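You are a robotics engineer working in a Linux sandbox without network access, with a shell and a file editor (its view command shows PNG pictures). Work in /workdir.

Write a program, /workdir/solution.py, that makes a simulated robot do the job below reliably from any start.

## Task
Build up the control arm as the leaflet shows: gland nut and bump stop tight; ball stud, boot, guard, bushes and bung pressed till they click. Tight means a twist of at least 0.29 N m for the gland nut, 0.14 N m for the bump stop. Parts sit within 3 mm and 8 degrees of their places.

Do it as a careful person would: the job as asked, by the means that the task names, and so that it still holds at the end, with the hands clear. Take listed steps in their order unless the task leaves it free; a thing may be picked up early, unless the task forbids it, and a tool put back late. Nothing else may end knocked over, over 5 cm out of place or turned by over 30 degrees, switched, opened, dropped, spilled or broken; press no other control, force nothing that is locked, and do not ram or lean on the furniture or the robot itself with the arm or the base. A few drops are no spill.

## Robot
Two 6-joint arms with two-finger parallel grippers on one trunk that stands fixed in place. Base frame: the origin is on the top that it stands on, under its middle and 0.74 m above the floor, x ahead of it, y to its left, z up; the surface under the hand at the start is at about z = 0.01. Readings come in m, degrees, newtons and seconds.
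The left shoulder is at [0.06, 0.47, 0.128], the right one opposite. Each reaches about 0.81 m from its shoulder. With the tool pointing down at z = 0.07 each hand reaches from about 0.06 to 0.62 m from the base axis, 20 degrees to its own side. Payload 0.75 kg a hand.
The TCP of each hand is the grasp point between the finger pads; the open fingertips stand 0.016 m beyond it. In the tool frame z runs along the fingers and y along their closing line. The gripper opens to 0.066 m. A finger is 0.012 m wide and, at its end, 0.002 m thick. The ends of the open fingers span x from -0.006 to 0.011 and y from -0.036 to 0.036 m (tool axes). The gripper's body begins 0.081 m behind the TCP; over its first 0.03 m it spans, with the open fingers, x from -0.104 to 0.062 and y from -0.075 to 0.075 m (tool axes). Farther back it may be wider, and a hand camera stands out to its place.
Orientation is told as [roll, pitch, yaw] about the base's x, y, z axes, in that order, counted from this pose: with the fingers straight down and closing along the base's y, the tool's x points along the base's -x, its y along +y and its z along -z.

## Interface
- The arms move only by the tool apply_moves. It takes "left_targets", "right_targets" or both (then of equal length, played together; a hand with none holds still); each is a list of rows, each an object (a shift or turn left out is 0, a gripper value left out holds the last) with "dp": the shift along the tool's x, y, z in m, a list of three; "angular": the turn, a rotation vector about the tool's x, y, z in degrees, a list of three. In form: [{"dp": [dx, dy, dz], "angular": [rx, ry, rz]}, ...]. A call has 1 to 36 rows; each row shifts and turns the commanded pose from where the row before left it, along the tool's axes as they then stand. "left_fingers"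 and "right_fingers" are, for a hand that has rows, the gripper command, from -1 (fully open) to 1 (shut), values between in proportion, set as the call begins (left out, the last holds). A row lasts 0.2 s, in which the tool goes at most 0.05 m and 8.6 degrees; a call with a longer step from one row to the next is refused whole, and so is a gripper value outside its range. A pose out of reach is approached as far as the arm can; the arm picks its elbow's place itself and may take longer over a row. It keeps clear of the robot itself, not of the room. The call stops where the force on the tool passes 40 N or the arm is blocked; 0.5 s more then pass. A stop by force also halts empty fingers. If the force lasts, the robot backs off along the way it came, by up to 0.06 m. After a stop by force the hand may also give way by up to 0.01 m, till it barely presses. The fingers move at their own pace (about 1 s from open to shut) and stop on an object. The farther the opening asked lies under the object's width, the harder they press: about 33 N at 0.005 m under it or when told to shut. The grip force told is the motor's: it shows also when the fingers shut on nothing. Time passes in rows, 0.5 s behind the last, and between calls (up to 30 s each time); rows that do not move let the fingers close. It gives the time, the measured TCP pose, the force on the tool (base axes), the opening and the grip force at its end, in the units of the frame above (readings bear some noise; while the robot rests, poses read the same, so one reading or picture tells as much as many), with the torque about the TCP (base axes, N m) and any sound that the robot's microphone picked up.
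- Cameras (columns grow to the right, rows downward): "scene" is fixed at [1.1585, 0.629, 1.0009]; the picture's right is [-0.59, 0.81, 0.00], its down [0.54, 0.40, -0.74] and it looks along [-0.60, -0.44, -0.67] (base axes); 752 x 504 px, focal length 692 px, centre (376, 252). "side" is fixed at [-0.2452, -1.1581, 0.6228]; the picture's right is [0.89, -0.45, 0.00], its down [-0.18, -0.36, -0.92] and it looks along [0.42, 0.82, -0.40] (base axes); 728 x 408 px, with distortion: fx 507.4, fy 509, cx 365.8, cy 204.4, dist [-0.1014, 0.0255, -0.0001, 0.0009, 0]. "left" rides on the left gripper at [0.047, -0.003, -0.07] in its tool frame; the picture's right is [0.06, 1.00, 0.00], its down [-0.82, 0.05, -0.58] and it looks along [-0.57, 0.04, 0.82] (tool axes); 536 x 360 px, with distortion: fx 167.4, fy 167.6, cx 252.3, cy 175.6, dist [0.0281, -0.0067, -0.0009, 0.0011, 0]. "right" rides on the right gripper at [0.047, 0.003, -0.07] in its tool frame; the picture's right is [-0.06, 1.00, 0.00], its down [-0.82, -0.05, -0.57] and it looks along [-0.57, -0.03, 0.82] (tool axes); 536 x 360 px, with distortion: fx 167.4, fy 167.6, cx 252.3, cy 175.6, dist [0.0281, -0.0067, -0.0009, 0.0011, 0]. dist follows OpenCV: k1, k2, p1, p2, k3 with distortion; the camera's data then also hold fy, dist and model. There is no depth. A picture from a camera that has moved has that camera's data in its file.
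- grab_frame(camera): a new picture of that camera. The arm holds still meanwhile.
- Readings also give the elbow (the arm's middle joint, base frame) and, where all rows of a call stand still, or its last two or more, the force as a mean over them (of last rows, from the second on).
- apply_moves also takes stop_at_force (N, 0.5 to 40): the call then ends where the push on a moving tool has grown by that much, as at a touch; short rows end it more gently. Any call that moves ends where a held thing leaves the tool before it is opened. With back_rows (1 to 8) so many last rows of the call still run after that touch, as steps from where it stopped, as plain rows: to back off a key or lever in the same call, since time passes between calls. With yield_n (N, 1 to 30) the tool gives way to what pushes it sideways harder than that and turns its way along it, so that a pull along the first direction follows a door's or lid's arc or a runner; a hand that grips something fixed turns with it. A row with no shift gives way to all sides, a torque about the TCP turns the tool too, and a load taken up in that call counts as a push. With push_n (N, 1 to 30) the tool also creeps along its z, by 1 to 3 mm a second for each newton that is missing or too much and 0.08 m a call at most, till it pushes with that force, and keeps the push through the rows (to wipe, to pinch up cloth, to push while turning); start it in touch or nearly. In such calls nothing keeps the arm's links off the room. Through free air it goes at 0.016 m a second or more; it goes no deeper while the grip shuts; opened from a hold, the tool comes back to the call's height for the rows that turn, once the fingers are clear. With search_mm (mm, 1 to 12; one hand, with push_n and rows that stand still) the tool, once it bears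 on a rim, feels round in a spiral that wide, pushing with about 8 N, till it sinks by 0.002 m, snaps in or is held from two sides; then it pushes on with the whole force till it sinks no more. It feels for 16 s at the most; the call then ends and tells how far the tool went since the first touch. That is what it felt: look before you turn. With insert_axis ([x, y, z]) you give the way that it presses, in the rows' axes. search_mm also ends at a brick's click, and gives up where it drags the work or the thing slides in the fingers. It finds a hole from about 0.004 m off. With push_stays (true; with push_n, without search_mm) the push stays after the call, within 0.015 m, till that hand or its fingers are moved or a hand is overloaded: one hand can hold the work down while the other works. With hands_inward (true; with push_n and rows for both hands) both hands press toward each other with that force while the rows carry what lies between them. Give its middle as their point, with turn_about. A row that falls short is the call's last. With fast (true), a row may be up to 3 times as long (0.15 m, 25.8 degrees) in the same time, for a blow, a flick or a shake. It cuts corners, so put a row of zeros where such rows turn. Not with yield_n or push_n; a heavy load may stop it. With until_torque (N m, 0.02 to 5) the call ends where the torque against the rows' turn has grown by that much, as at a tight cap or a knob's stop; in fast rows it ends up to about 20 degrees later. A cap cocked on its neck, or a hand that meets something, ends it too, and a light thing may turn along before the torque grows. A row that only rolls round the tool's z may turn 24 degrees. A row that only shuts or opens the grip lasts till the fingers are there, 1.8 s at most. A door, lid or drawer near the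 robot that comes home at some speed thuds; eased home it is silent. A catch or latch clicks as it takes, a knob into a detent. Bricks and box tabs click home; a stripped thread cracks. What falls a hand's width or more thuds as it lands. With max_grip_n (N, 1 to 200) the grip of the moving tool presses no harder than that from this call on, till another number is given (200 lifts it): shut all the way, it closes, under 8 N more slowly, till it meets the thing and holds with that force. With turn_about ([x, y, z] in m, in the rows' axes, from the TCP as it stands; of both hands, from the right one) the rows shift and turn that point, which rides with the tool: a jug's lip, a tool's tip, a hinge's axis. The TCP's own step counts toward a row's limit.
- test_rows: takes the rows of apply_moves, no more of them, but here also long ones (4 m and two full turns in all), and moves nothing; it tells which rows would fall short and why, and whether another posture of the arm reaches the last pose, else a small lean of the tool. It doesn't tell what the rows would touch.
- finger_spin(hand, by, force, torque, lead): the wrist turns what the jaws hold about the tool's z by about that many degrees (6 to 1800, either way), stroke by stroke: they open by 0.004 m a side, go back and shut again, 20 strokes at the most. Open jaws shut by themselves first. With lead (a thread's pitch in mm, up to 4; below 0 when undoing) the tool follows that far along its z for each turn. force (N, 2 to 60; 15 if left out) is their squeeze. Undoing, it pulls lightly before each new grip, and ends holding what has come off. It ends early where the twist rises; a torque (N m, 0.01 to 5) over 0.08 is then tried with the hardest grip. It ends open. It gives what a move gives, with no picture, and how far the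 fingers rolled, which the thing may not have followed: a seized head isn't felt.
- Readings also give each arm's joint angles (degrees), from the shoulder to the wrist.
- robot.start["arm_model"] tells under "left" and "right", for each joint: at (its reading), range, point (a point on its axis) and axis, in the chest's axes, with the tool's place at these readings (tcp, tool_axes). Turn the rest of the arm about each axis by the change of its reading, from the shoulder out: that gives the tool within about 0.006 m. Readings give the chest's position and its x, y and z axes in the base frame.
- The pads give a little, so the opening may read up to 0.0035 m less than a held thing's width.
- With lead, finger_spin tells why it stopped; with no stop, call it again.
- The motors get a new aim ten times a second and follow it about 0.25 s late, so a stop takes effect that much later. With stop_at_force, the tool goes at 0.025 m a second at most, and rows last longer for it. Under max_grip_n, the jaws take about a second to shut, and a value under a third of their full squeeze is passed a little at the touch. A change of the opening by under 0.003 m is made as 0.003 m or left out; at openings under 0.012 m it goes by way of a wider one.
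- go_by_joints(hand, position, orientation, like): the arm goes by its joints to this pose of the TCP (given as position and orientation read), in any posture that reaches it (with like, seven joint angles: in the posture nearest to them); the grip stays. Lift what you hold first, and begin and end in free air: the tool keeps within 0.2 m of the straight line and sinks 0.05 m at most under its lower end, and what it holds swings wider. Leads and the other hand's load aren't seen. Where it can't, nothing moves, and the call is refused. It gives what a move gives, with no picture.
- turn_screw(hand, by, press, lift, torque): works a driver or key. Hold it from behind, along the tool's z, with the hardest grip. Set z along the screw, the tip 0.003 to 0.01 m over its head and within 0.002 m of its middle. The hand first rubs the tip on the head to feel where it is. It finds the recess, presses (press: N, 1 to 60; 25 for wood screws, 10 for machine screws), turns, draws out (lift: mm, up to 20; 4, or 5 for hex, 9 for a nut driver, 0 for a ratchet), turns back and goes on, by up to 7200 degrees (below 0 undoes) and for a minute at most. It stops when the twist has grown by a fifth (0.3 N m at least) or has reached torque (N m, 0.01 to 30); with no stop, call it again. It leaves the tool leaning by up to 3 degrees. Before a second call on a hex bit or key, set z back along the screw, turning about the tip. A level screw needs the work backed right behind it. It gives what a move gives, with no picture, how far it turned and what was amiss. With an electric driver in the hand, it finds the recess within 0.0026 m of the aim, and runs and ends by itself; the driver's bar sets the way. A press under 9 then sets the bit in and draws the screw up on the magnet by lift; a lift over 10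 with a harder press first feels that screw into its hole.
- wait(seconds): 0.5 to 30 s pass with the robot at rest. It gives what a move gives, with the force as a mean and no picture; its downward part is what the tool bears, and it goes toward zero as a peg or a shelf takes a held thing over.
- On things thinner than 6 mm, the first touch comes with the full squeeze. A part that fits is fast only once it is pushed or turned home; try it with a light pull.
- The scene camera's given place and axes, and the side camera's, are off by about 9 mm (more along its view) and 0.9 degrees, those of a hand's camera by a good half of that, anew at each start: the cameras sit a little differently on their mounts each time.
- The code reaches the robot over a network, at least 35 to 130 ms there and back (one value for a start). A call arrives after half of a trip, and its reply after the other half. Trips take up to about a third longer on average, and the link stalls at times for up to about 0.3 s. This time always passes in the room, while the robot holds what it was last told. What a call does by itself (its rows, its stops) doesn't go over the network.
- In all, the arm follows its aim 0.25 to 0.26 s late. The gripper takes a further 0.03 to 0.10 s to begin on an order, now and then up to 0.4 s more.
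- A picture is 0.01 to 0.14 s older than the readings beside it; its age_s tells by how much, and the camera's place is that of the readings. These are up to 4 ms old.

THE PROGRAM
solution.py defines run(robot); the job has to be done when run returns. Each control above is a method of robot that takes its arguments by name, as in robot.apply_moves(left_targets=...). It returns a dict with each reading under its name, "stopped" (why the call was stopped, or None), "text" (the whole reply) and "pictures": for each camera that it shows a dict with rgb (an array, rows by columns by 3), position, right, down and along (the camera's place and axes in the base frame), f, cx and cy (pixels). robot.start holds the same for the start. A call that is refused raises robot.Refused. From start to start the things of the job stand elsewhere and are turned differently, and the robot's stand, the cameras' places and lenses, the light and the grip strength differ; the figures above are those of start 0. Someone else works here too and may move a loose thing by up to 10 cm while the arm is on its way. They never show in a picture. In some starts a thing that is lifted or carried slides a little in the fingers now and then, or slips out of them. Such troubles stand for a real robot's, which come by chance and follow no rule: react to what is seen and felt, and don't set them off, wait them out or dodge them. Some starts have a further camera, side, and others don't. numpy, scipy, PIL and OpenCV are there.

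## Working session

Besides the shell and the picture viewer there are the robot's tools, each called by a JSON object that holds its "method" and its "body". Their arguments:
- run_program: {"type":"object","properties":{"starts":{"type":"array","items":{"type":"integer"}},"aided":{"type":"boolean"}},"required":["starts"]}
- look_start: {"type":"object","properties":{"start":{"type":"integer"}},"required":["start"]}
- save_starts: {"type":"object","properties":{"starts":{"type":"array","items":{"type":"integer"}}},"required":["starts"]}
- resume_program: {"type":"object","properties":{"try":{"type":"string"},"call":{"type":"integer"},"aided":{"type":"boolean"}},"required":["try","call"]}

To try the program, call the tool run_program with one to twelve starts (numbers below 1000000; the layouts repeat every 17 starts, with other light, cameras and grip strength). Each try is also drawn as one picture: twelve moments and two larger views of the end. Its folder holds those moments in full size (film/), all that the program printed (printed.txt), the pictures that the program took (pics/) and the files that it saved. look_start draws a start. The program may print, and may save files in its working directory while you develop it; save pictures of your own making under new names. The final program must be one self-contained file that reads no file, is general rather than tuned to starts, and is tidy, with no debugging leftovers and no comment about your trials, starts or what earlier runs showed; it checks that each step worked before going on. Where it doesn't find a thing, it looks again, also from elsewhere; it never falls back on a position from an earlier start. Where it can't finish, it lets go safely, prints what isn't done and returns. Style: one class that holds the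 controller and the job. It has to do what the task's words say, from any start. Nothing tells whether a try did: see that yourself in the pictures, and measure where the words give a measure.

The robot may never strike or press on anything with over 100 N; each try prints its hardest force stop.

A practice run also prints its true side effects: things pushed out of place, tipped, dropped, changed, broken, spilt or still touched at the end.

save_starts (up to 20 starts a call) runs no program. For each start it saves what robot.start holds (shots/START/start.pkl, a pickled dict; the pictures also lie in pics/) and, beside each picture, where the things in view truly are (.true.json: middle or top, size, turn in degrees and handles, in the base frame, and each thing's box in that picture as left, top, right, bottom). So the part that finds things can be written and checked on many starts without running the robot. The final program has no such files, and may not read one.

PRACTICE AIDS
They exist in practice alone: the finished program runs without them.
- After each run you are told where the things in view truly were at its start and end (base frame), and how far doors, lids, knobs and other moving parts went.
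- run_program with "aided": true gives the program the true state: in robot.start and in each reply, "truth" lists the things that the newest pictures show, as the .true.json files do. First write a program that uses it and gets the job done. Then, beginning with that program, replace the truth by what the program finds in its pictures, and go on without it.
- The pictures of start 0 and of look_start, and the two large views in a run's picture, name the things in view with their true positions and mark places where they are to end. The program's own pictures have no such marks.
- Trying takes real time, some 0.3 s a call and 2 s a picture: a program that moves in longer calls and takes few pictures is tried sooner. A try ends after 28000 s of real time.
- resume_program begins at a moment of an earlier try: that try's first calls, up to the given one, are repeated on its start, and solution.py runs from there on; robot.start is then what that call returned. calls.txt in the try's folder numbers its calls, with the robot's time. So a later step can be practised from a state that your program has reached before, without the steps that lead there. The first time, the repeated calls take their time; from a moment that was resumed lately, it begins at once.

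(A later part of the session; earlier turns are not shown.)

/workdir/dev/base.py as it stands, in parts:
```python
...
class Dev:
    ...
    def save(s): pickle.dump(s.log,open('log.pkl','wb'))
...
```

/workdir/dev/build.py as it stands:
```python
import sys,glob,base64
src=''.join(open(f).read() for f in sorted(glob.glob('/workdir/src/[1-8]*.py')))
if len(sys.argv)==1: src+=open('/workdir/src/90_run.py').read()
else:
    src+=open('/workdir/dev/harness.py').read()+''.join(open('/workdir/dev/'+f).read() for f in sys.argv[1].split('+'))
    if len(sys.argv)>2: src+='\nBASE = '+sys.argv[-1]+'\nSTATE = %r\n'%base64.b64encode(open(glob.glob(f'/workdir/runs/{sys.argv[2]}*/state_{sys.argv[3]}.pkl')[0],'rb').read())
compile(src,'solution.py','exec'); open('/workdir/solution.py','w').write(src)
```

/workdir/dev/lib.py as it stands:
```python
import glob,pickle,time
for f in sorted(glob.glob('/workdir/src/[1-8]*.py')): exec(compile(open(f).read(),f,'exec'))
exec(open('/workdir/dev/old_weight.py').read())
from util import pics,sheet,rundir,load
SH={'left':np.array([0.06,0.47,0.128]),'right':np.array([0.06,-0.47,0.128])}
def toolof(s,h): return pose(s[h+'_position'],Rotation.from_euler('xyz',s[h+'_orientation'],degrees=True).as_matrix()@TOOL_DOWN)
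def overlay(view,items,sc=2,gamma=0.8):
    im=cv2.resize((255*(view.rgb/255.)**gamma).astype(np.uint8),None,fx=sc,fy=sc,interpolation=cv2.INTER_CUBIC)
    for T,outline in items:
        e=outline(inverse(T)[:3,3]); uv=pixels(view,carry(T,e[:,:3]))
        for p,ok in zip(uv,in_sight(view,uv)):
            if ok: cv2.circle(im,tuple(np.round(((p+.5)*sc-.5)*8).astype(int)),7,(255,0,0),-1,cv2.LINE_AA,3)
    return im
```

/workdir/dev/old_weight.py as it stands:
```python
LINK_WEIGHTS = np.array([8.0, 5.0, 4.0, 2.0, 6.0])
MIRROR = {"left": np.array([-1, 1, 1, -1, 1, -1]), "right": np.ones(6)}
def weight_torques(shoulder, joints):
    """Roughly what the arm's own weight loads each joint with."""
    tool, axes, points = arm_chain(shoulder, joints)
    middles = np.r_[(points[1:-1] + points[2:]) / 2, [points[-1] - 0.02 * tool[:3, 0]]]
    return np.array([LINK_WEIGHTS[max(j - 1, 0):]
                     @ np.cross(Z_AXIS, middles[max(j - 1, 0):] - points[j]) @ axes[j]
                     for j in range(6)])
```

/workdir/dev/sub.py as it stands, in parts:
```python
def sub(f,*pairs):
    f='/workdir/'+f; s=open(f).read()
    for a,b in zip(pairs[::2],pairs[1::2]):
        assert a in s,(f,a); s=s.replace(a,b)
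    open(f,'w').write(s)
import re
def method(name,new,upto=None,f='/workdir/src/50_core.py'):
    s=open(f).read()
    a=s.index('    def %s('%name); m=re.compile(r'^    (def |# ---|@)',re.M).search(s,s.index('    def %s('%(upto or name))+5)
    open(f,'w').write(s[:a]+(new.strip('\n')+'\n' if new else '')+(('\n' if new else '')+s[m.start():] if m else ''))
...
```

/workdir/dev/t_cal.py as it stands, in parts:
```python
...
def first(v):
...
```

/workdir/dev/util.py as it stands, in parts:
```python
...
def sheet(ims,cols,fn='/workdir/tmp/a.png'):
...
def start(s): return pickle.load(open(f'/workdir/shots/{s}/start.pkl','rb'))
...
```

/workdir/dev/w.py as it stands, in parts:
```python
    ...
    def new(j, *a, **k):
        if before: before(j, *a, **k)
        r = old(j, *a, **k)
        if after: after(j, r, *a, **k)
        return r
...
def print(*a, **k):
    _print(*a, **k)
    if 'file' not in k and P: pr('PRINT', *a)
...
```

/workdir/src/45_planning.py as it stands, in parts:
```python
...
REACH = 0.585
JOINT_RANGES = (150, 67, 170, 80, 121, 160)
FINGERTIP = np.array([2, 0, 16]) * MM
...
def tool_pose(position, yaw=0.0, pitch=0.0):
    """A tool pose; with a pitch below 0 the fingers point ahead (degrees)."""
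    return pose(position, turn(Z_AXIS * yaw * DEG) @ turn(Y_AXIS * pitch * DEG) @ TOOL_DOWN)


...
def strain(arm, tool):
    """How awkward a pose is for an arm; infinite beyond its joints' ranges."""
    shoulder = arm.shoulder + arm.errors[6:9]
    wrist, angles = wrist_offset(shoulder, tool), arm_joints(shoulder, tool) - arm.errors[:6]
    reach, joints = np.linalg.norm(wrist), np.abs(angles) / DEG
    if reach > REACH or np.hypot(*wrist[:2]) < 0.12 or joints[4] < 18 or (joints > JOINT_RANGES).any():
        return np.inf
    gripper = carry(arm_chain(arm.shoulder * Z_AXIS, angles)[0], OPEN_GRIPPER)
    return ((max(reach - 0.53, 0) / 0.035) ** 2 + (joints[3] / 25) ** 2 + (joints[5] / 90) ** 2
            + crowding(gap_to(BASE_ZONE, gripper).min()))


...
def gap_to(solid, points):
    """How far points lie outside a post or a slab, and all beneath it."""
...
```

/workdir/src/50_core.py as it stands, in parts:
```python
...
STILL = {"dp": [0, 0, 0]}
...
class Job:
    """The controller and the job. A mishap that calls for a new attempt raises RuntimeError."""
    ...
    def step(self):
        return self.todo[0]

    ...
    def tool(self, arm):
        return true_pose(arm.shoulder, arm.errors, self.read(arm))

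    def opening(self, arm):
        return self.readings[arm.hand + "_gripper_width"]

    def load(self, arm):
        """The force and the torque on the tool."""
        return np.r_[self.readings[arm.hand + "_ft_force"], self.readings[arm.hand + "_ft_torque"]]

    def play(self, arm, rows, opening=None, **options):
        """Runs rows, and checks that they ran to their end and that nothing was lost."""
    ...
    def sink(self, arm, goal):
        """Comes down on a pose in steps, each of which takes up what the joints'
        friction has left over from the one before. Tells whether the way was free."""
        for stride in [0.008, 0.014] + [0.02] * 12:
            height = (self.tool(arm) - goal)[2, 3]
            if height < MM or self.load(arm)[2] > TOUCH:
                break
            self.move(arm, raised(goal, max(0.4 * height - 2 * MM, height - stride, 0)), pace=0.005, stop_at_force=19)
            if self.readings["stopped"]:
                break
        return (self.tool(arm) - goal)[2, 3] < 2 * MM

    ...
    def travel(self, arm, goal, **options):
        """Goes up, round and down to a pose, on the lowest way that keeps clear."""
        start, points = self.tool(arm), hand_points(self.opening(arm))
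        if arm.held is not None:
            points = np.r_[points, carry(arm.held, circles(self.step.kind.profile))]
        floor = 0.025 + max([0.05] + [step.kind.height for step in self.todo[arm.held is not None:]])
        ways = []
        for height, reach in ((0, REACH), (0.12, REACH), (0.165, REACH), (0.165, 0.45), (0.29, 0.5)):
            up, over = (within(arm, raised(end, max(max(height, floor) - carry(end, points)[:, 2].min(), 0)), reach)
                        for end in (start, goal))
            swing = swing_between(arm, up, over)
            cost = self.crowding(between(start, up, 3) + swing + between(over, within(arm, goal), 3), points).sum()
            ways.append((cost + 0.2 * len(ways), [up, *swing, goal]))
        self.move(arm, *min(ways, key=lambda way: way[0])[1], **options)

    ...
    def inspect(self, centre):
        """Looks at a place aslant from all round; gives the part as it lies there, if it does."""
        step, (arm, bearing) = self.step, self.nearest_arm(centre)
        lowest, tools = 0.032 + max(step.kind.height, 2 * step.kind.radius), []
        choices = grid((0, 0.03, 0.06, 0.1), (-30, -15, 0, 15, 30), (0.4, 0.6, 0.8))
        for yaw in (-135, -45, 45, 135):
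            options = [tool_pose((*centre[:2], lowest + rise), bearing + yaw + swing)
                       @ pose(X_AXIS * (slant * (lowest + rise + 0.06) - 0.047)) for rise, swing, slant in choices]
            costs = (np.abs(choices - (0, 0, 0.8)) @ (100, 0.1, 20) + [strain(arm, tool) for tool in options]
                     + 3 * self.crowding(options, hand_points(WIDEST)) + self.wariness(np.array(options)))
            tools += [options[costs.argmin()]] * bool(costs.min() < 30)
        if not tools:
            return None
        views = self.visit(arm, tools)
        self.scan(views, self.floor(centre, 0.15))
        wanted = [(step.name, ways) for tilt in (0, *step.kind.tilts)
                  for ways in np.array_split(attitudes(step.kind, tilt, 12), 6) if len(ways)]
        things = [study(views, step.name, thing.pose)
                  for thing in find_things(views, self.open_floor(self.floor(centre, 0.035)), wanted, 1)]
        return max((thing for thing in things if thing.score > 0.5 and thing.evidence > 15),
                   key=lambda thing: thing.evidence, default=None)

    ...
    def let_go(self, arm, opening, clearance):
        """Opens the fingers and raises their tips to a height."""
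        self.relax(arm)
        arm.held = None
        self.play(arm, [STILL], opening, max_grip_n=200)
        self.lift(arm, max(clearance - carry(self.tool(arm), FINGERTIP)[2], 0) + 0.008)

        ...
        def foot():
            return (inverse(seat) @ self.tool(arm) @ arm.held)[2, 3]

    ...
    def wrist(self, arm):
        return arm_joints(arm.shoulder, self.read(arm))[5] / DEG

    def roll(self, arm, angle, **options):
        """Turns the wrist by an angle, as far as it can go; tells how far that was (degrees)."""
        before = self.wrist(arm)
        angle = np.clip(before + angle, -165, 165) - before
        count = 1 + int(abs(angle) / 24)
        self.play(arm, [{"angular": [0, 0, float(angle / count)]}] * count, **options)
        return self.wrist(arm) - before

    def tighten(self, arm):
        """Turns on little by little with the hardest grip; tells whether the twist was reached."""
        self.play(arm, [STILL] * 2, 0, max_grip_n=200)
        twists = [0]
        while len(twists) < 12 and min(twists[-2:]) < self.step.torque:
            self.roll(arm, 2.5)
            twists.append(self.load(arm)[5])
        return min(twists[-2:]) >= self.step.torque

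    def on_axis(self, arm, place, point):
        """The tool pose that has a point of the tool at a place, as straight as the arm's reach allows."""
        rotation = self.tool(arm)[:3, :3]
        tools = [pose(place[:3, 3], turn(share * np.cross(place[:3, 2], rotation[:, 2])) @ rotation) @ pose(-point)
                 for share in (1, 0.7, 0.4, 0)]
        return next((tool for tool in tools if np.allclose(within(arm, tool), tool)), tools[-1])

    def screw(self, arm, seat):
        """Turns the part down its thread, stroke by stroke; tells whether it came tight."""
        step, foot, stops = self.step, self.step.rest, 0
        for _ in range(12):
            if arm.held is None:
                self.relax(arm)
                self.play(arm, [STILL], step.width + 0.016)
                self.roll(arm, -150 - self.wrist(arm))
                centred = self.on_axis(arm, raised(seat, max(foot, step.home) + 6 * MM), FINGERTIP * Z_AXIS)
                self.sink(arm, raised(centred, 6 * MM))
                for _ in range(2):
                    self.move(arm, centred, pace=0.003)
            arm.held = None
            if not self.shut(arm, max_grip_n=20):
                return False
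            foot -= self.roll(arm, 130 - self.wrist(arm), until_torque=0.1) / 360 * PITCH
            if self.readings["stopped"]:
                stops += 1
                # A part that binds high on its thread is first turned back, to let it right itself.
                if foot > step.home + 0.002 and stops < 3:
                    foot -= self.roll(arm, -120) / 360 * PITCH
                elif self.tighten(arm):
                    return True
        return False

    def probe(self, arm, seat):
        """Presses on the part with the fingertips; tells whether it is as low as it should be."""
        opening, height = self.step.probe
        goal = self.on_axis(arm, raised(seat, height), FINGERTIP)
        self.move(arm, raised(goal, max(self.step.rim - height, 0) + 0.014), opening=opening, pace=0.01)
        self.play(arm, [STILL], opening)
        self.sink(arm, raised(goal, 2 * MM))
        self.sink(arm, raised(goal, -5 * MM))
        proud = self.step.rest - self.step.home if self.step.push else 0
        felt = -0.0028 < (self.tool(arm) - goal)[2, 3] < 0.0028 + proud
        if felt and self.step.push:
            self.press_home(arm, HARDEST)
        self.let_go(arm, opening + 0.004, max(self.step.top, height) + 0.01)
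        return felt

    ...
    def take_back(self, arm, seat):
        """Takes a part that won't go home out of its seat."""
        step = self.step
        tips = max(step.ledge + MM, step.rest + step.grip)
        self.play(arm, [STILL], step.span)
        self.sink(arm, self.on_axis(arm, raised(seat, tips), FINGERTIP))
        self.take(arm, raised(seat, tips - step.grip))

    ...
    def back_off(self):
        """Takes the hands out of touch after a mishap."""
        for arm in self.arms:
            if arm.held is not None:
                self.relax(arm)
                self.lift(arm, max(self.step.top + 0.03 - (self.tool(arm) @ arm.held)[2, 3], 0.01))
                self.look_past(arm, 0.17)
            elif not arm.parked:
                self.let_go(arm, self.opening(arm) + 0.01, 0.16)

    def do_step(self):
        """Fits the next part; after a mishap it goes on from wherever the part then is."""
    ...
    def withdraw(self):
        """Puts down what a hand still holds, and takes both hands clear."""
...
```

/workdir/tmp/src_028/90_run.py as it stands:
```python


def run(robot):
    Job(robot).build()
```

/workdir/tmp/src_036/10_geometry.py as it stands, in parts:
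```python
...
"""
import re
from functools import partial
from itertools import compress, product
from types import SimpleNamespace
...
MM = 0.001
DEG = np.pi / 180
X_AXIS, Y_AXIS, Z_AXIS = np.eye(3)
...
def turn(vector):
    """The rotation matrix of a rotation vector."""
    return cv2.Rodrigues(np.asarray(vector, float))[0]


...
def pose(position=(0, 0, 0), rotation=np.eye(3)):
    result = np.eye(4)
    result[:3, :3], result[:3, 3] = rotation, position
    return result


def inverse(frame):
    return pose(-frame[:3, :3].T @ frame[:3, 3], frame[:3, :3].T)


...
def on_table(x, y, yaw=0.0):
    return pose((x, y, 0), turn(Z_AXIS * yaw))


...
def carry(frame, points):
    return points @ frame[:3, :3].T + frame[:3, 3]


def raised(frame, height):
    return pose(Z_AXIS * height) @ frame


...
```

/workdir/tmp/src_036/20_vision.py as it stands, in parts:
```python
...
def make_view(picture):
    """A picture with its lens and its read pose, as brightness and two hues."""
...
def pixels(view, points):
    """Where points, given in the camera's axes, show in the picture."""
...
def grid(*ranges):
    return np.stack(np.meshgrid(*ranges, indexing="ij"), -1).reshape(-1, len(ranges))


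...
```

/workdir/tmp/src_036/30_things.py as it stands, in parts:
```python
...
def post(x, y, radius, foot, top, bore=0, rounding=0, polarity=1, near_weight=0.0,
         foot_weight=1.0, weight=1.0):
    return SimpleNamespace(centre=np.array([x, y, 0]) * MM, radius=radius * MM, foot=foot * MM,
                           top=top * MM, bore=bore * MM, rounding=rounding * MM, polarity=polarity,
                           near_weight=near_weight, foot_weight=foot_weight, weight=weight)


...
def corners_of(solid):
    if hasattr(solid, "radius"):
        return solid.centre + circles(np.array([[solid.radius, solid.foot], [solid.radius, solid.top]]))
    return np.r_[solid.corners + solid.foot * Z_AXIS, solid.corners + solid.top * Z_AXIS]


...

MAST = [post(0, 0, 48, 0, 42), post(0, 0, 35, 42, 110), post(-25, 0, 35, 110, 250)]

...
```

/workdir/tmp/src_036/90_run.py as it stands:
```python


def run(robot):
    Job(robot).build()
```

```bash
cd /workdir; ls shots | tr '\n' ' '; ls shots/0/pics; cat dev/util.py; python3 - <<'E'
from PIL import Image
import glob
fs=sorted(glob.glob('/workdir/shots/*/pics/000_scene.png'))[:12]
im=Image.new('RGB',(4*376,3*252))
for k,f in enumerate(fs): im.paste(Image.open(f).resize((376,252)),(k%4*376,k//4*252))
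im.save('/workdir/tmp/scenes.png'); print(fs)
E
```

```text
0 1 10 11 12 13 14 15 16 2 3 4 5 6 7 8 9 000_left.json
000_left.png
000_left.true.json
000_right.json
000_right.png
000_right.true.json
000_scene.json
000_scene.png
000_scene.true.json
000_side.json
000_side.png
000_side.true.json
import pickle,glob,numpy as np,cv2
from PIL import Image
def rundir(n): return sorted(glob.glob(f'/workdir/runs/{n:03d}_*'))[0] if isinstance(n,int) else f'/workdir/runs/{n[0]:03d}_start{n[1]}'
def load(n): return pickle.load(open(rundir(n)+'/log.pkl','rb'))
def pics(n): return [e for e in load(n) if e['name']=='pic']
def sheet(ims,cols,fn='/workdir/tmp/a.png'):
    h=max(i.shape[0] for i in ims); w=max(i.shape[1] for i in ims)
    rows=(len(ims)+cols-1)//cols
    W=np.zeros((rows*h,cols*w,3),np.uint8)
    for k,i in enumerate(ims):
        if i.ndim==2: i=np.dstack([i]*3)
        W[k//cols*h:k//cols*h+i.shape[0],k%cols*w:k%cols*w+i.shape[1]]=i
    s=min(1,(1.3e6/W.shape[0]/W.shape[1])**.5)
    if s<1: W=cv2.resize(W,None,fx=s,fy=s,interpolation=cv2.INTER_AREA)
    Image.fromarray(W).save(fn)
def Kof(p): return np.array([[p['f'],0,p['cx']],[0,p.get('fy',p['f']),p['cy']],[0,0,1.]]),np.array(p.get('dist',np.zeros(5)),float)
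def Rof(p):
    R=np.stack([p['right'],p['down'],p['along']],1); u,_,v=np.linalg.svd(R); return u@v
def ray(p,uv):
    K,D=Kof(p); n=cv2.undistortPoints(np.array(uv,float).reshape(-1,1,2),K,D).reshape(-1,2)
    return np.c_[n,np.ones(len(n))]@Rof(p).T
def back(p,uv,z):
    r=ray(p,uv); return p['position']+r*((z-p['position'][2])/r[:,2])[:,None]
def start(s): return pickle.load(open(f'/workdir/shots/{s}/start.pkl','rb'))
np.set_printoptions(precision=4,suppress=True,linewidth=170)
['/workdir/shots/0/pics/000_scene.png', '/workdir/shots/1/pics/000_scene.png', '/workdir/shots/10/pics/000_scene.png', '/workdir/shots/11/pics/000_scene.png', '/workdir/shots/12/pics/000_scene.png', '/workdir/shots/13/pics/000_scene.png', '/workdir/shots/14/pics/000_scene.png', '/workdir/shots/15/pics/000_scene.png', '/workdir/shots/16/pics/000_scene.png', '/workdir/shots/2/pics/000_scene.png', '/workdir/shots/3/pics/000_scene.png', '/workdir/shots/4/pics/000_scene.png']
```

```bash
cd /workdir/dev; cat > t_mast.py <<'E'
from lib import *
from util import start
ims=[]
def draw(v,cam):
    im=np.ascontiguousarray((255*(v.rgb/255.)**.7).astype(np.uint8))
    for s in MAST:
        p=carry(inverse(cam),corners_of(s)); p=p[p[:,2]>.02]
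        if len(p):
            for u in pixels(v,p): cv2.circle(im,tuple(int(x) for x in np.clip(u,-999,1999)),1,(255,0,0),-1)
    return im
for s in range(17):
    for c in ('scene','side'):
        p=start(s)['pictures'].get(c)
        if p and abs(p['position'][1])>.7 and abs(p['position'][0])<.6:
            v=make_view(p); ims.append(draw(v,v.read)); print(s,c,p['position'])
sheet(ims[:4],2)
E
python3 t_mast.py
```

```text
0 side [-0.2452 -1.1581  0.6228]
1 side [0.1136 0.9615 0.5403]
2 scene [-0.319  -1.3318  1.1366]
3 side [0.1768 0.963  0.3937]
4 scene [-0.3199  0.7004  1.1666]
4 side [ 0.1797 -0.9837  0.4778]
5 side [-0.2327  1.3528  0.4264]
6 scene [-0.5653  0.7327  0.9435]
7 scene [-0.5611  0.9498  1.301 ]
7 side [ 0.1046 -0.9241  0.463 ]
8 scene [ 0.0263 -0.7306  0.8786]
8 side [0.2375 0.9121 0.3564]
9 side [0.1001 0.9484 0.4282]
10 side [-0.114   1.6032  0.6173]
11 scene [-0.325  -0.9038  1.1424]
11 side [-0.3023 -0.9402  0.386 ]
12 scene [-0.2906  1.4343  1.0453]
13 side [-0.0556 -1.2758  0.3914]
14 side [0.1063 0.9336 0.3958]
15 scene [-0.5397 -1.0532  1.3079]
16 side [-0.4256  1.5209  0.4529]
```

View /workdir/tmp/a.png

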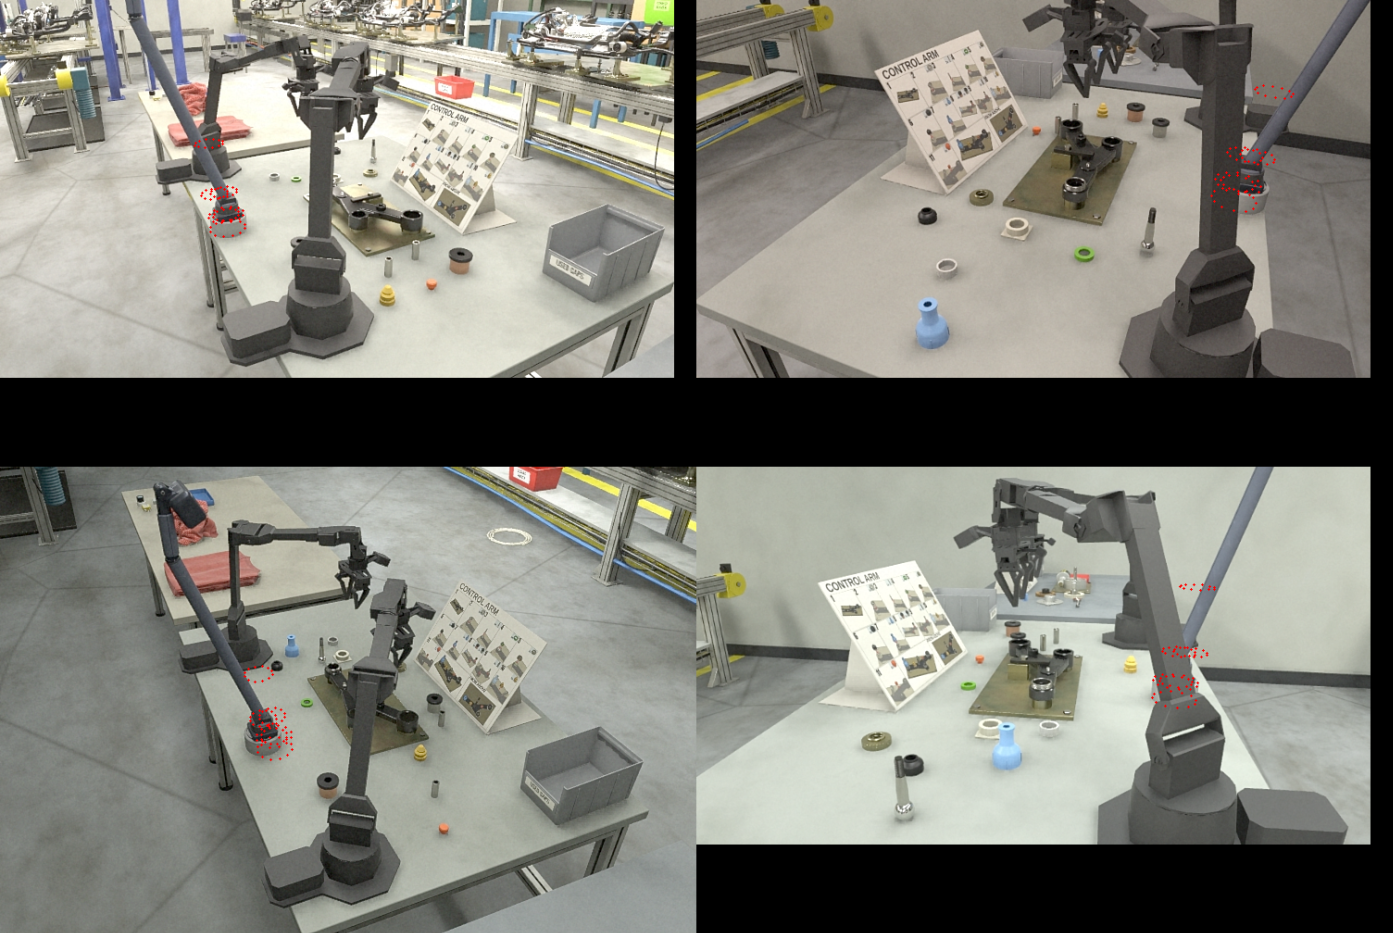

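```bash
cd /workdir/dev; grep -n "^def grid" -A5 ../src/*.py; grep -n "^def cover(" -A22 ../src/*.py; cat > e5.py <<'E'
from sub import *
sub('src/30_things.py','''MAST = [post(0, 0, 48, 0, 42), post(0, 0, 35, 42, 110), post(-25, 0, 35, 110, 250)]''',
'''# The mast between the arms leans back from its foot.
MAST = [post(0, 0, 48, 0, 42), post(0, 0, 35, 42, 110), post(-22, 0, 33, 110, 180), post(-52, 0, 33, 180, 260),
        post(-88, 0, 35, 260, 360), post(-135, 0, 45, 360, 500)]''')
sub('src/10_geometry.py','import re\n','import re\nfrom contextlib import suppress\n')
sub('src/50_core.py','''            ways.append((cost + 0.2 * len(ways), [up, *swing, goal]))''','''            ways.append((cost + (0.2 if arm.held is None else len(ways)) * len(ways), [up, *swing, goal]))''',
'''            elif not arm.parked:
                self.let_go(arm, self.opening(arm) + 0.01, 0.16)''','''            elif not arm.parked:
                with suppress(RuntimeError):
                    self.let_go(arm, self.opening(arm) + 0.01, 0.16)''',
'''        choices = grid((0, 0.03, 0.06, 0.1), (-30, -15, 0, 15, 30), (0.4, 0.6, 0.8))
        for yaw in (-135, -45, 45, 135):
            options = [tool_pose((*centre[:2], lowest + rise), bearing + yaw + swing)
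                       @ pose(X_AXIS * (slant * (lowest + rise + 0.06) - 0.047)) for rise, swing, slant in choices]
            costs = (np.abs(choices - (0, 0, 0.8)) @ (100, 0.1, 20) + [strain(arm, tool) for tool in options]
''','''        choices = grid((0, 0.03, 0.06, 0.1), (-30, -15, 0, 15, 30), (0.4, 0.6, 0.8), (0, -25))
        for yaw in (-135, -45, 45, 135):
            options = [on_table(*centre[:2], (bearing + yaw + swing) * DEG)
                       @ tool_pose((0.047 - slant * (lowest + rise + 0.06), 0, lowest + rise), 0, pitch)
                       for rise, swing, slant, pitch in choices]
            costs = (np.abs(choices - (0, 0, 0.8, 0)) @ (100, 0.1, 20, 0.3) + [strain(arm, tool) for tool in options]
''',
'''        """Turns on little by little with the hardest grip; tells whether the twist was reached."""
        self.play(arm, [STILL] * 2, 0, max_grip_n=200)
        twists = [0]
        while len(twists) < 12 and min(twists[-2:]) < self.step.torque:
            self.roll(arm, 2.5)
            twists.append(self.load(arm)[5])
        return min(twists[-2:]) >= self.step.torque
''','''        """Turns on little by little with the hardest grip; tells whether the twist was reached."""
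        self.play(arm, [STILL] * 2, 0, max_grip_n=200)
        twists = [0]
        while len(twists) <= 12 and self.grips_middle(arm):
            if min(twists[-2:]) >= self.step.torque:
                return True
            self.roll(arm, 2.5)
            twists.append(self.load(arm)[5])
        return False
''','''    def tighten(self, arm):''','''    def grips_middle(self, arm):
        """Whether the fingers still hold a round part where it is widest."""
        return self.opening(arm) > self.step.width - 0.0045

    def tighten(self, arm):''',
'''    def on_axis(self, arm, place, point):
        """The tool pose that has a point of the tool at a place, as straight as the arm's reach allows."""
        rotation = self.tool(arm)[:3, :3]
        tools = [pose(place[:3, 3], turn(share * np.cross(place[:3, 2], rotation[:, 2])) @ rotation) @ pose(-point)
''','''    def on_axis(self, arm, place):
        """The tool pose that has the fingertips at a place, as straight as the arm's reach allows."""
        rotation = self.tool(arm)[:3, :3]
        tools = [pose(place[:3, 3], turn(share * np.cross(place[:3, 2], rotation[:, 2])) @ rotation) @ pose(-FINGERTIP)
''',' + 6 * MM), FINGERTIP * Z_AXIS)',' + 6 * MM))','raised(seat, height), FINGERTIP)','raised(seat, height))','raised(seat, tips), FINGERTIP)','raised(seat, tips))',
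'''            if self.readings["stopped"]:
                stops += 1
''','''            if self.readings["stopped"] and self.grips_middle(arm):
                stops += 1
''','''        step, foot, stops = self.step, self.step.rest, 0
        for _ in range(12):''','''        step, foot, stops = self.step, self.step.rest, 0
        for _ in range(14):''')
E
python3 e5.py; awk 'length>120' ../src/*.py; cat x12.py
```

```text
../src/20_vision.py:163:def grid(*ranges):
../src/20_vision.py-164-    return np.stack(np.meshgrid(*ranges, indexing="ij"), -1).reshape(-1, len(ranges))
../src/20_vision.py-165-
../src/20_vision.py-166-
../src/20_vision.py-167-def best_places(places, scores, spacing, count, least=0.0):
../src/20_vision.py-168-    """The indices of the best places that differ by more than the spacing in some coordinate."""
../src/20_vision.py:47:def cover(view, bodies, margin):
../src/20_vision.py-48-    """The pixels that convex bodies (corners in the camera's axes) take up."""
../src/20_vision.py-49-    area = np.zeros(view.masked.shape, np.uint8)
../src/20_vision.py-50-    for corners in bodies:
../src/20_vision.py-51-        ahead, behind = corners[corners[:, 2] > NEAREST], corners[corners[:, 2] <= NEAREST, None]
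../src/20_vision.py-52-        if len(ahead):
../src/20_vision.py-53-            cuts = ahead + (behind - ahead) * (ahead[:, 2:] - NEAREST) / (ahead - behind)[..., 2:]
../src/20_vision.py-54-            spots = pixels(view, np.r_[ahead, cuts.reshape(-1, 3)])
../src/20_vision.py-55-            cv2.fillConvexPoly(area, cv2.convexHull(np.round(spots).astype(np.int32)), 1)
../src/20_vision.py-56-    return cv2.dilate(area, cv2.getStructuringElement(cv2.MORPH_ELLIPSE, (2 * margin + 1,) * 2)) > 0
../src/20_vision.py-57-
../src/20_vision.py-58-
../src/20_vision.py-59-def project_edges(view, points, tangents):
../src/20_vision.py-60-    """Edge points in the picture, and their outward normals there."""
../src/20_vision.py-61-    spots = pixels(view, points)
../src/20_vision.py-62-    along = unit(pixels(view, points + 1e-4 * tangents) - spots)
../src/20_vision.py-63-    return spots, np.stack([-along[..., 1], along[..., 0]], -1)
../src/20_vision.py-64-
../src/20_vision.py-65-
../src/20_vision.py-66-def find_edges(view, spots, normals, polarity, reach):
../src/20_vision.py-67-    """For each spot: how far along its normal the picture's edge lies, how clear
../src/20_vision.py-68-    it is, and whether it gets brighter there (polarity tells what is expected)."""
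../src/20_vision.py-69-    steps = np.arange(-reach - 1, reach + 1.01, 0.5)
# guard aimed off centre; a pop faked during the sleeve step
_hover = Job.hover; _engage = Job.engage
def hover(j, arm):
    s = _hover(j, arm)
    return pose((0.001, -0.0015, 0)) @ s if j.step.name == 'stud guard' and arm.held is not None else s
def engage(j, arm, seat):
    _engage(j, arm, seat)
    if j.step.name == 'bush sleeve': j.sounds.append('pop')
Job.hover, Job.engage = hover, engage
def exp(j):
    for _ in range(4): j.do_step(); j.todo.pop(0)
```

```bash
cd /workdir/dev; cat > x14.py <<'E'
def exp(j):
    j.things = [t for t in j.things if t.name != 'joint boot']
    _fetch = Job.fetch; first = [1]
    def fetch(j, afresh):
        if first: first.pop(); j.lost = np.array([0.085, 0.175, 0.3])
        return _fetch(j, afresh)
    Job.fetch = fetch
    try: j.do_step()
    except LookupError as e: print(e)
    j.withdraw()
E
python3 build.py w.py+x14.py 039_start40 233 249
```

```text
(no output)
```

{"method": "resume_program", "body": {"try": "039_start40", "call": 249, "aided": true}}

```text
start 40: the program ran to its end; ended at 798 s after 144 calls; force stops 0; side effects: none; picture: runs/040_start40/film.png
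truly, at the start (base frame, m): ball cup middle [0.284, 0.389, 0.009], turned -54.0 degrees; bearing ring middle [0.106, 0.239, 0.005], turned 148.0 degrees; bush sleeve middle [0.12, -0.335, 0.024], turned -77.0 degrees; bush sleeve middle [0.424, -0.419, 0.024], turned -36.0 degrees; ball stud middle [0.424, -0.033, 0.047], turned -84.0 degrees; gland nut middle [0.364, 0.307, 0.009], turned -66.0 degrees; joint boot middle [0.089, 0.034, 0.012], turned -149.0 degrees; stud guard middle [0.443, 0.125, 0.033], turned -141.0 degrees; small arm bush middle [0.436, -0.312, 0.022], turned 92.0 degrees; large arm bush middle [0.442, -0.14, 0.022], turned -140.0 degrees; bump stop middle [0.352, -0.419, 0.02], turned 140.0 degrees; drain bung middle [0.205, -0.416, 0.01], turned 139.0 degrees; leaflet middle [0.623, -0.041, 0.133], turned -92.0 degrees
truly, at the end (base frame, m): ball cup middle [0.235, 0.05, 0.046], turned -97.0 degrees; bearing ring middle [0.235, 0.05, 0.059], turned 163.0 degrees; bush sleeve middle [0.12, -0.335, 0.024], turned -77.0 degrees; bush sleeve middle [0.424, -0.419, 0.024], turned -36.0 degrees; ball stud middle [0.235, 0.05, 0.089], turned -59.0 degrees; gland nut middle [0.235, 0.05, 0.065], turned -118.0 degrees; joint boot middle [-0.077, 0.005, 0.012], turned 152.0 degrees; stud guard middle [0.443, 0.125, 0.033], turned -141.0 degrees; small arm bush middle [0.436, -0.312, 0.022], turned 92.0 degrees; large arm bush middle [0.442, -0.14, 0.022], turned -140.0 degrees; bump stop middle [0.352, -0.419, 0.02], turned 140.0 degrees; drain bung middle [0.205, -0.416, 0.01], turned 139.0 degrees; parts bin middle [0.615, -0.63, 0.063], turned -88.0 degrees
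joint boot: the left arm stopped: out of reach; trying again
joint boot: the left arm stopped: out of reach; trying again
joint boot: the right arm stopped: out of reach; trying again
joint boot: the right arm stopped: out of reach; trying again
joint boot: the right arm stopped: out of reach; trying again
joint boot: the right arm stopped: out of reach; trying again
joint boot: the right arm stopped: out of reach; trying again
joint boot: the right arm stopped: out of reach; trying again
joint boot: the right arm stopped: out of reach; trying again
joint boot: the right arm stopped: out of reach; trying again
joint boot: the right arm stopped: out of reach; trying again
joint boot: the right arm stopped: out of reach; trying again
the joint boot couldn't be fitted
```

```bash
cd /workdir/dev; W=230 ./lg 40 40 0 330 'INSPECT|plan|reach, app|close' | sed "s/F \[.*hand out of reach, approached as far as the arm can//"; cat > t_txt.py <<'E'
from lib import *
import sys
for e in load((int(sys.argv[1]),int(sys.argv[2]))):
    r=e.get('reply',{})
    for k,v in r.items():
        if 'out of reach' in k: h=k.split()[0]; print(e['n'],h,r[h+'_position'],r[h+'_orientation'],len(e['args'][h+'_targets']),v[:150])
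E
python3 t_txt.py 40 40
```

```text
[257 393s] INSPECT [85. 175.] None [([-0.077, 0.005, 0.012], 180)]
[271 445s] . l approach/recover/inspect/visit/travel tip [-152.5 54.2 155.1 0.4 0.7] w66.0 ': "row 19 (row 19: the arm woul
[282 470s] INSPECT [85. 175.] None [([-0.077, 0.005, 0.012], 180)]
[296 521s] . l approach/recover/inspect/visit/travel tip [-155.7 55. 154.2 0.3 0.8] w66.0 ': "row 19 (row 19: the arm woul
[298 522s] . l back_off/let_go/lift tip [-156.9 53.5 164. 0.2 0.5] w66.0 ': "row 1 (row 1: the arm would 
[307 546s] INSPECT [85. 175.] None [([-0.077, 0.005, 0.012], 180)]
[318 590s] . r approach/recover/inspect/visit/travel tip [-163.5 -44. 142.3 1.2 -1.4] w65.6 ': "row 29 (row 29: the arm wou
[330 619s] INSPECT [85. 175.] None [([-0.077, 0.005, 0.012], 180)]
271 left [-0.1615, 0.0461, 0.1622] [-1.2, -1.8, -2.1] 20 row 19 (row 19: the arm would meet the robot's body; short by 0.026 m and 0.0 degrees)
296 left [-0.1647, 0.0469, 0.1612] [-1.1, -1.7, -2.3] 20 row 19 (row 19: the arm would meet the robot's body; short by 0.027 m and 0.0 degrees)
298 left [-0.166, 0.0453, 0.171] [-1.4, -1.6, -2.2] 1 row 1 (row 1: the arm would meet the robot's body; short by 0.003 m and 0.0 degrees)
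318 right [-0.1567, -0.0509, 0.1586] [-2.8, -1.7, 0.1] 30 row 29 (row 29: the arm would meet the robot's body; short by 0.02 m and 0.0 degrees)
341 right [-0.069, -0.1017, 0.1942] [-1.3, -27.2, -14.8] 33 row 29 (row 29: the arm would meet the robot's body; short by 0.032 m and 0.0 degrees)
343 right [-0.0692, -0.1013, 0.1942] [-1.2, -27.1, -14.8] 1 row 1 (row 1: the arm would meet the robot's body; short by 0.009 m and 0.0 degrees)
368 right [-0.035, -0.0746, 0.2087] [-0.8, -41.0, 13.6] 29 row 26 (row 26: the arm would meet the robot's body; short by 0.032 m and 0.0 degrees)
370 right [-0.0351, -0.0743, 0.2083] [-0.7, -41.0, 13.6] 1 row 1 (row 1: the arm would meet the robot's body; short by 0.007 m and 0.0 degrees)
371 right [-0.1818, -0.0455, 0.1908] [-1.7, -1.0, -0.6] 16 row 15 (row 15: the arm would meet the robot's body; short by 0.01 m and 0.0 degrees)
375 right [-0.1014, -0.046, 0.1178] [-1.0, -25.8, -0.9] 18 row 17 (row 17: the arm would meet the robot's body; short by 0.02 m and 0.0 degrees)
377 right [-0.1028, -0.045, 0.1367] [-1.1, -25.9, -1.9] 4 row 2 (row 2: the arm would meet the robot's body; short by 0.006 m and 0.0 degrees)
378 right [-0.0605, -0.1032, 0.2102] [-0.6, -25.6, -15.2] 17 row 13 (row 13: the arm would meet the robot's body; short by 0.033 m and 0.0 degrees)
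381 right [-0.0619, -0.1045, 0.209] [-0.6, -25.8, -15.8] 14 row 9 (row 9: the arm would meet the robot's body; short by 0.008 m and 0.0 degrees)
384 right [-0.0649, -0.102, 0.1994] [-0.8, -25.9, -15.8] 14 row 10 (row 10: the arm would meet the robot's body; short by 0.027 m and 0.0 degrees)
387 right [-0.0643, -0.1034, 0.2029] [-0.7, -25.9, -15.7] 14 row 10 (row 10: the arm would meet the robot's body; short by 0.032 m and 0.0 degrees)
389 right [-0.0651, -0.1019, 0.2044] [-0.4, -25.6, -15.8] 1 row 1 (row 1: the arm would meet the robot's body; short by 0.006 m and 0.0 degrees)
390 right [-0.061, -0.1046, 0.2003] [-0.9, -26.1, -16.0] 14 row 10 (row 10: the arm would meet the robot's body; short by 0.035 m and 0.0 degrees)
```

```bash
cd /workdir/dev; cat > e5.py <<'E'
from sub import *
sub('src/45_planning.py','''    """How awkward a pose is for an arm; infinite beyond its joints' ranges."""''','''    """How awkward a pose is for an arm; infinite beyond its joints' ranges, or with the mast in its way."""''',
'''    if reach > REACH or np.hypot(*wrist[:2]) < 0.12 or joints[4] < 18 or (joints > JOINT_RANGES).any():
''','''    if (reach > REACH or np.hypot(*wrist[:2]) < 0.12 or joints[4] < 18 or (joints > JOINT_RANGES).any()
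            or gap_to(MAST[-1], np.linspace(shoulder, shoulder + wrist, 12)).min() < 0.06):
''')
E
python3 e5.py; python3 build.py w.py+x14.py 039_start40 233 249
```

```text
(no output)
```

{"method": "resume_program", "body": {"try": "039_start40", "call": 249, "aided": true}}

```text
start 40: the program ran to its end; ended at 620 s after 110 calls; force stops 0; side effects: none; picture: runs/041_start40/film.png
truly, at the start (base frame, m): ball cup middle [0.284, 0.389, 0.009], turned -54.0 degrees; bearing ring middle [0.106, 0.239, 0.005], turned 148.0 degrees; bush sleeve middle [0.12, -0.335, 0.024], turned -77.0 degrees; bush sleeve middle [0.424, -0.419, 0.024], turned -36.0 degrees; ball stud middle [0.424, -0.033, 0.047], turned -84.0 degrees; gland nut middle [0.364, 0.307, 0.009], turned -66.0 degrees; joint boot middle [0.089, 0.034, 0.012], turned -149.0 degrees; stud guard middle [0.443, 0.125, 0.033], turned -141.0 degrees; small arm bush middle [0.436, -0.312, 0.022], turned 92.0 degrees; large arm bush middle [0.442, -0.14, 0.022], turned -140.0 degrees; bump stop middle [0.352, -0.419, 0.02], turned 140.0 degrees; drain bung middle [0.205, -0.416, 0.01], turned 139.0 degrees; leaflet middle [0.623, -0.041, 0.133], turned -92.0 degrees
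truly, at the end (base frame, m): bearing ring middle [0.235, 0.05, 0.059], turned 163.0 degrees; bush sleeve middle [0.12, -0.335, 0.024], turned -77.0 degrees; bush sleeve middle [0.424, -0.419, 0.024], turned -36.0 degrees; ball stud middle [0.235, 0.05, 0.089], turned -59.0 degrees; gland nut middle [0.235, 0.05, 0.065], turned -118.0 degrees; joint boot middle [0.235, 0.05, 0.081], turned -75.0 degrees; stud guard middle [0.443, 0.125, 0.033], turned -141.0 degrees; small arm bush middle [0.436, -0.312, 0.022], turned 92.0 degrees; large arm bush middle [0.442, -0.14, 0.022], turned -140.0 degrees; bump stop middle [0.352, -0.419, 0.02], turned 140.0 degrees; drain bung middle [0.205, -0.416, 0.01], turned 139.0 degrees; parts bin middle [0.615, -0.63, 0.063], turned -88.0 degrees
joint boot: the left arm stopped: out of reach; trying again
joint boot: the left arm stopped: out of reach; trying again
joint boot: the left arm stopped: out of reach; trying again
```

```bash
cd /workdir/dev; W=200 ./lg 41 40 0 400 'INSPECT|plan|reach, app|close|inhand' | sed "s/F \[.*hand out of reach, approached as far as the arm can//"; python3 t_txt.py 41 40; cat > x15.py <<'E'
def exp(j):
    j.do_step()
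E
python3 build.py w.py+x15.py 039_start46 185
```

```text
[257 394s] INSPECT [85. 175.] None [([0.062, 0.01, 0.012], 180)]
[273 447s] INSPECT [66. 3.] jboot(0.071,0.011,tilt90,z19)0.72 [([0.062, 0.01, 0.012], 180)] 90/34:0.72/22 90/-8:0.70/18 180/-0:0.65/13 90/109:0.60/-4 90/99:0.58/-7
[273 447s] plan jboot(0.071,0.011,tilt90,z19)0.72 left move cost 49.0 lean 49 q [-73. 19. 117. -69. 37. -47.]
[275 461s] . l pick tip [68.4 8.5 63.1 -25. -30.2] w66.0 ': "row 3 (row 3: the arm would 
[284 486s] INSPECT [71. 11.] jboot(0.070,0.006,tilt90,z19)0.70 [([0.062, 0.01, 0.012], 180)] 90/-12:0.70/19 90/-15:0.69/16 180/-0:0.66/14 90/100:0.56/-8 90/169:0.53/-11
[284 486s] plan jboot(0.070,0.006,tilt90,z19)0.70 left move cost 34.6 lean 43 q [-72. 45. 72. -39. 91. 129.]
[287 499s] close jboot(0.070,0.006,tilt90,z19)0.00 lift 0.0 [([0.062, 0.01, 0.012], 180)]
[295 509s] . l pick/take/lift part [59.1 13.5 31.2 56.1 -11.8] w29.9 ': "row 3 (row 3: the arm would 
[296 510s] . l back_off/lift part [59.2 13.5 31.5 56.1 -11.8] w29.6 ': "row 1 (row 1: the arm would 
[298 512s] inhand 0.86/34 [2.5, 0.2, 2.2, 0.0, -0.0, -0.0] grip 6.8 at [0.07, 0.011, 0.167] [([0.065, 0.012, 0.163], 109)]
[301 523s] inhand 0.97/38 [0.1, -0.1, 0.4, -0.0, 0.1, 0.0] grip 7.0 at [0.302, 0.294, 0.089] [([0.299, 0.295, 0.085], 20)]
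[318 552s] INSPECT [300. 300.] jboot(0.302,0.298)0.95 [([0.301, 0.299, 0.012], 0)] 0/0:0.95/84 90/-130:0.30/-101 90/140:0.30/-101 90/54:0.29/-104 90/54:0.29/-104
[318 552s] plan jboot(0.302,0.298)0.95 left fit cost 0.2 lean 0 q [-35. 4. 129. 0. 47. -5.]
[321 565s] close jboot(0.302,0.301)0.83 lift 0.7 [([0.301, 0.299, 0.012], 0)]
[332 576s] inhand 0.96/41 [0.7, 0.0, -0.2, 0.0, 0.0, -0.0] grip 2.8 at [0.297, 0.305, 0.047] [([0.297, 0.305, 0.046], 1)]
[335 581s] inhand 0.92/38 [-0.1, 0.1, 0.4, 0.0, 0.1, -0.0] grip 3.2 at [0.238, 0.051, 0.16] [([0.236, 0.05, 0.159], 0)]
275 left [0.0723, 0.0165, 0.0636] [-20.6, 36.0, 19.9] 3 row 3 (row 3: the arm would meet the robot's body; short by 0.01 m and 0.0 degrees)
295 left [0.0697, 0.007, 0.0238] [-3.9, -45.0, 170.4] 3 row 3 (row 3: the arm would meet the robot's body; short by 0.012 m and 0.0 degrees)
296 left [0.0698, 0.007, 0.0241] [-3.8, -45.0, 170.4] 8 row 1 (row 1: the arm would meet the robot's body; short by 0.017 m and 0.0 degrees)
```

{"method": "resume_program", "body": {"try": "039_start46", "call": 185, "aided": true}}

```text
start 46: the program ran to its end; ended at 405 s after 82 calls; force stops 0; side effects: none; picture: runs/042_start46/film.png
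truly, at the start (base frame, m): ball cup middle [0.201, -0.103, 0.009], turned 5.0 degrees; bearing ring middle [0.527, 0.291, 0.005], turned 8.0 degrees; bush sleeve middle [0.397, -0.4, 0.024], turned -148.0 degrees; bush sleeve middle [0.203, -0.3, 0.024], turned 106.0 degrees; ball stud middle [0.496, 0.154, 0.047], turned 96.0 degrees; gland nut middle [0.294, 0.199, 0.009], turned 90.0 degrees; joint boot middle [0.656, 0.252, 0.012], turned -68.0 degrees; stud guard middle [0.593, 0.362, 0.033], turned -132.0 degrees; small arm bush middle [0.61, -0.459, 0.022], turned -91.0 degrees; large arm bush middle [0.487, -0.446, 0.022], turned 86.0 degrees; bump stop middle [0.251, -0.367, 0.02], turned 138.0 degrees; drain bung middle [0.155, -0.344, 0.01], turned 6.0 degrees; leaflet middle [0.606, -0.102, 0.133], turned -93.0 degrees
truly, at the end (base frame, m): ball cup middle [0.335, 0.05, 0.046], turned 35.0 degrees; bearing ring middle [0.335, 0.05, 0.059], turned -68.0 degrees; bush sleeve middle [0.397, -0.4, 0.024], turned -148.0 degrees; bush sleeve middle [0.203, -0.3, 0.024], turned 106.0 degrees; ball stud middle [0.335, 0.05, 0.089], turned 72.0 degrees; gland nut middle [0.335, 0.05, 0.065], turned 37.0 degrees; joint boot middle [0.656, 0.252, 0.012], turned -68.0 degrees; stud guard middle [0.593, 0.362, 0.033], turned -132.0 degrees; small arm bush middle [0.61, -0.459, 0.022], turned -91.0 degrees; large arm bush middle [0.487, -0.446, 0.022], turned 86.0 degrees; bump stop middle [0.251, -0.367, 0.02], turned 138.0 degrees; drain bung middle [0.155, -0.344, 0.01], turned 6.0 degrees; leaflet middle [0.606, -0.102, 0.133], turned -93.0 degrees
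```

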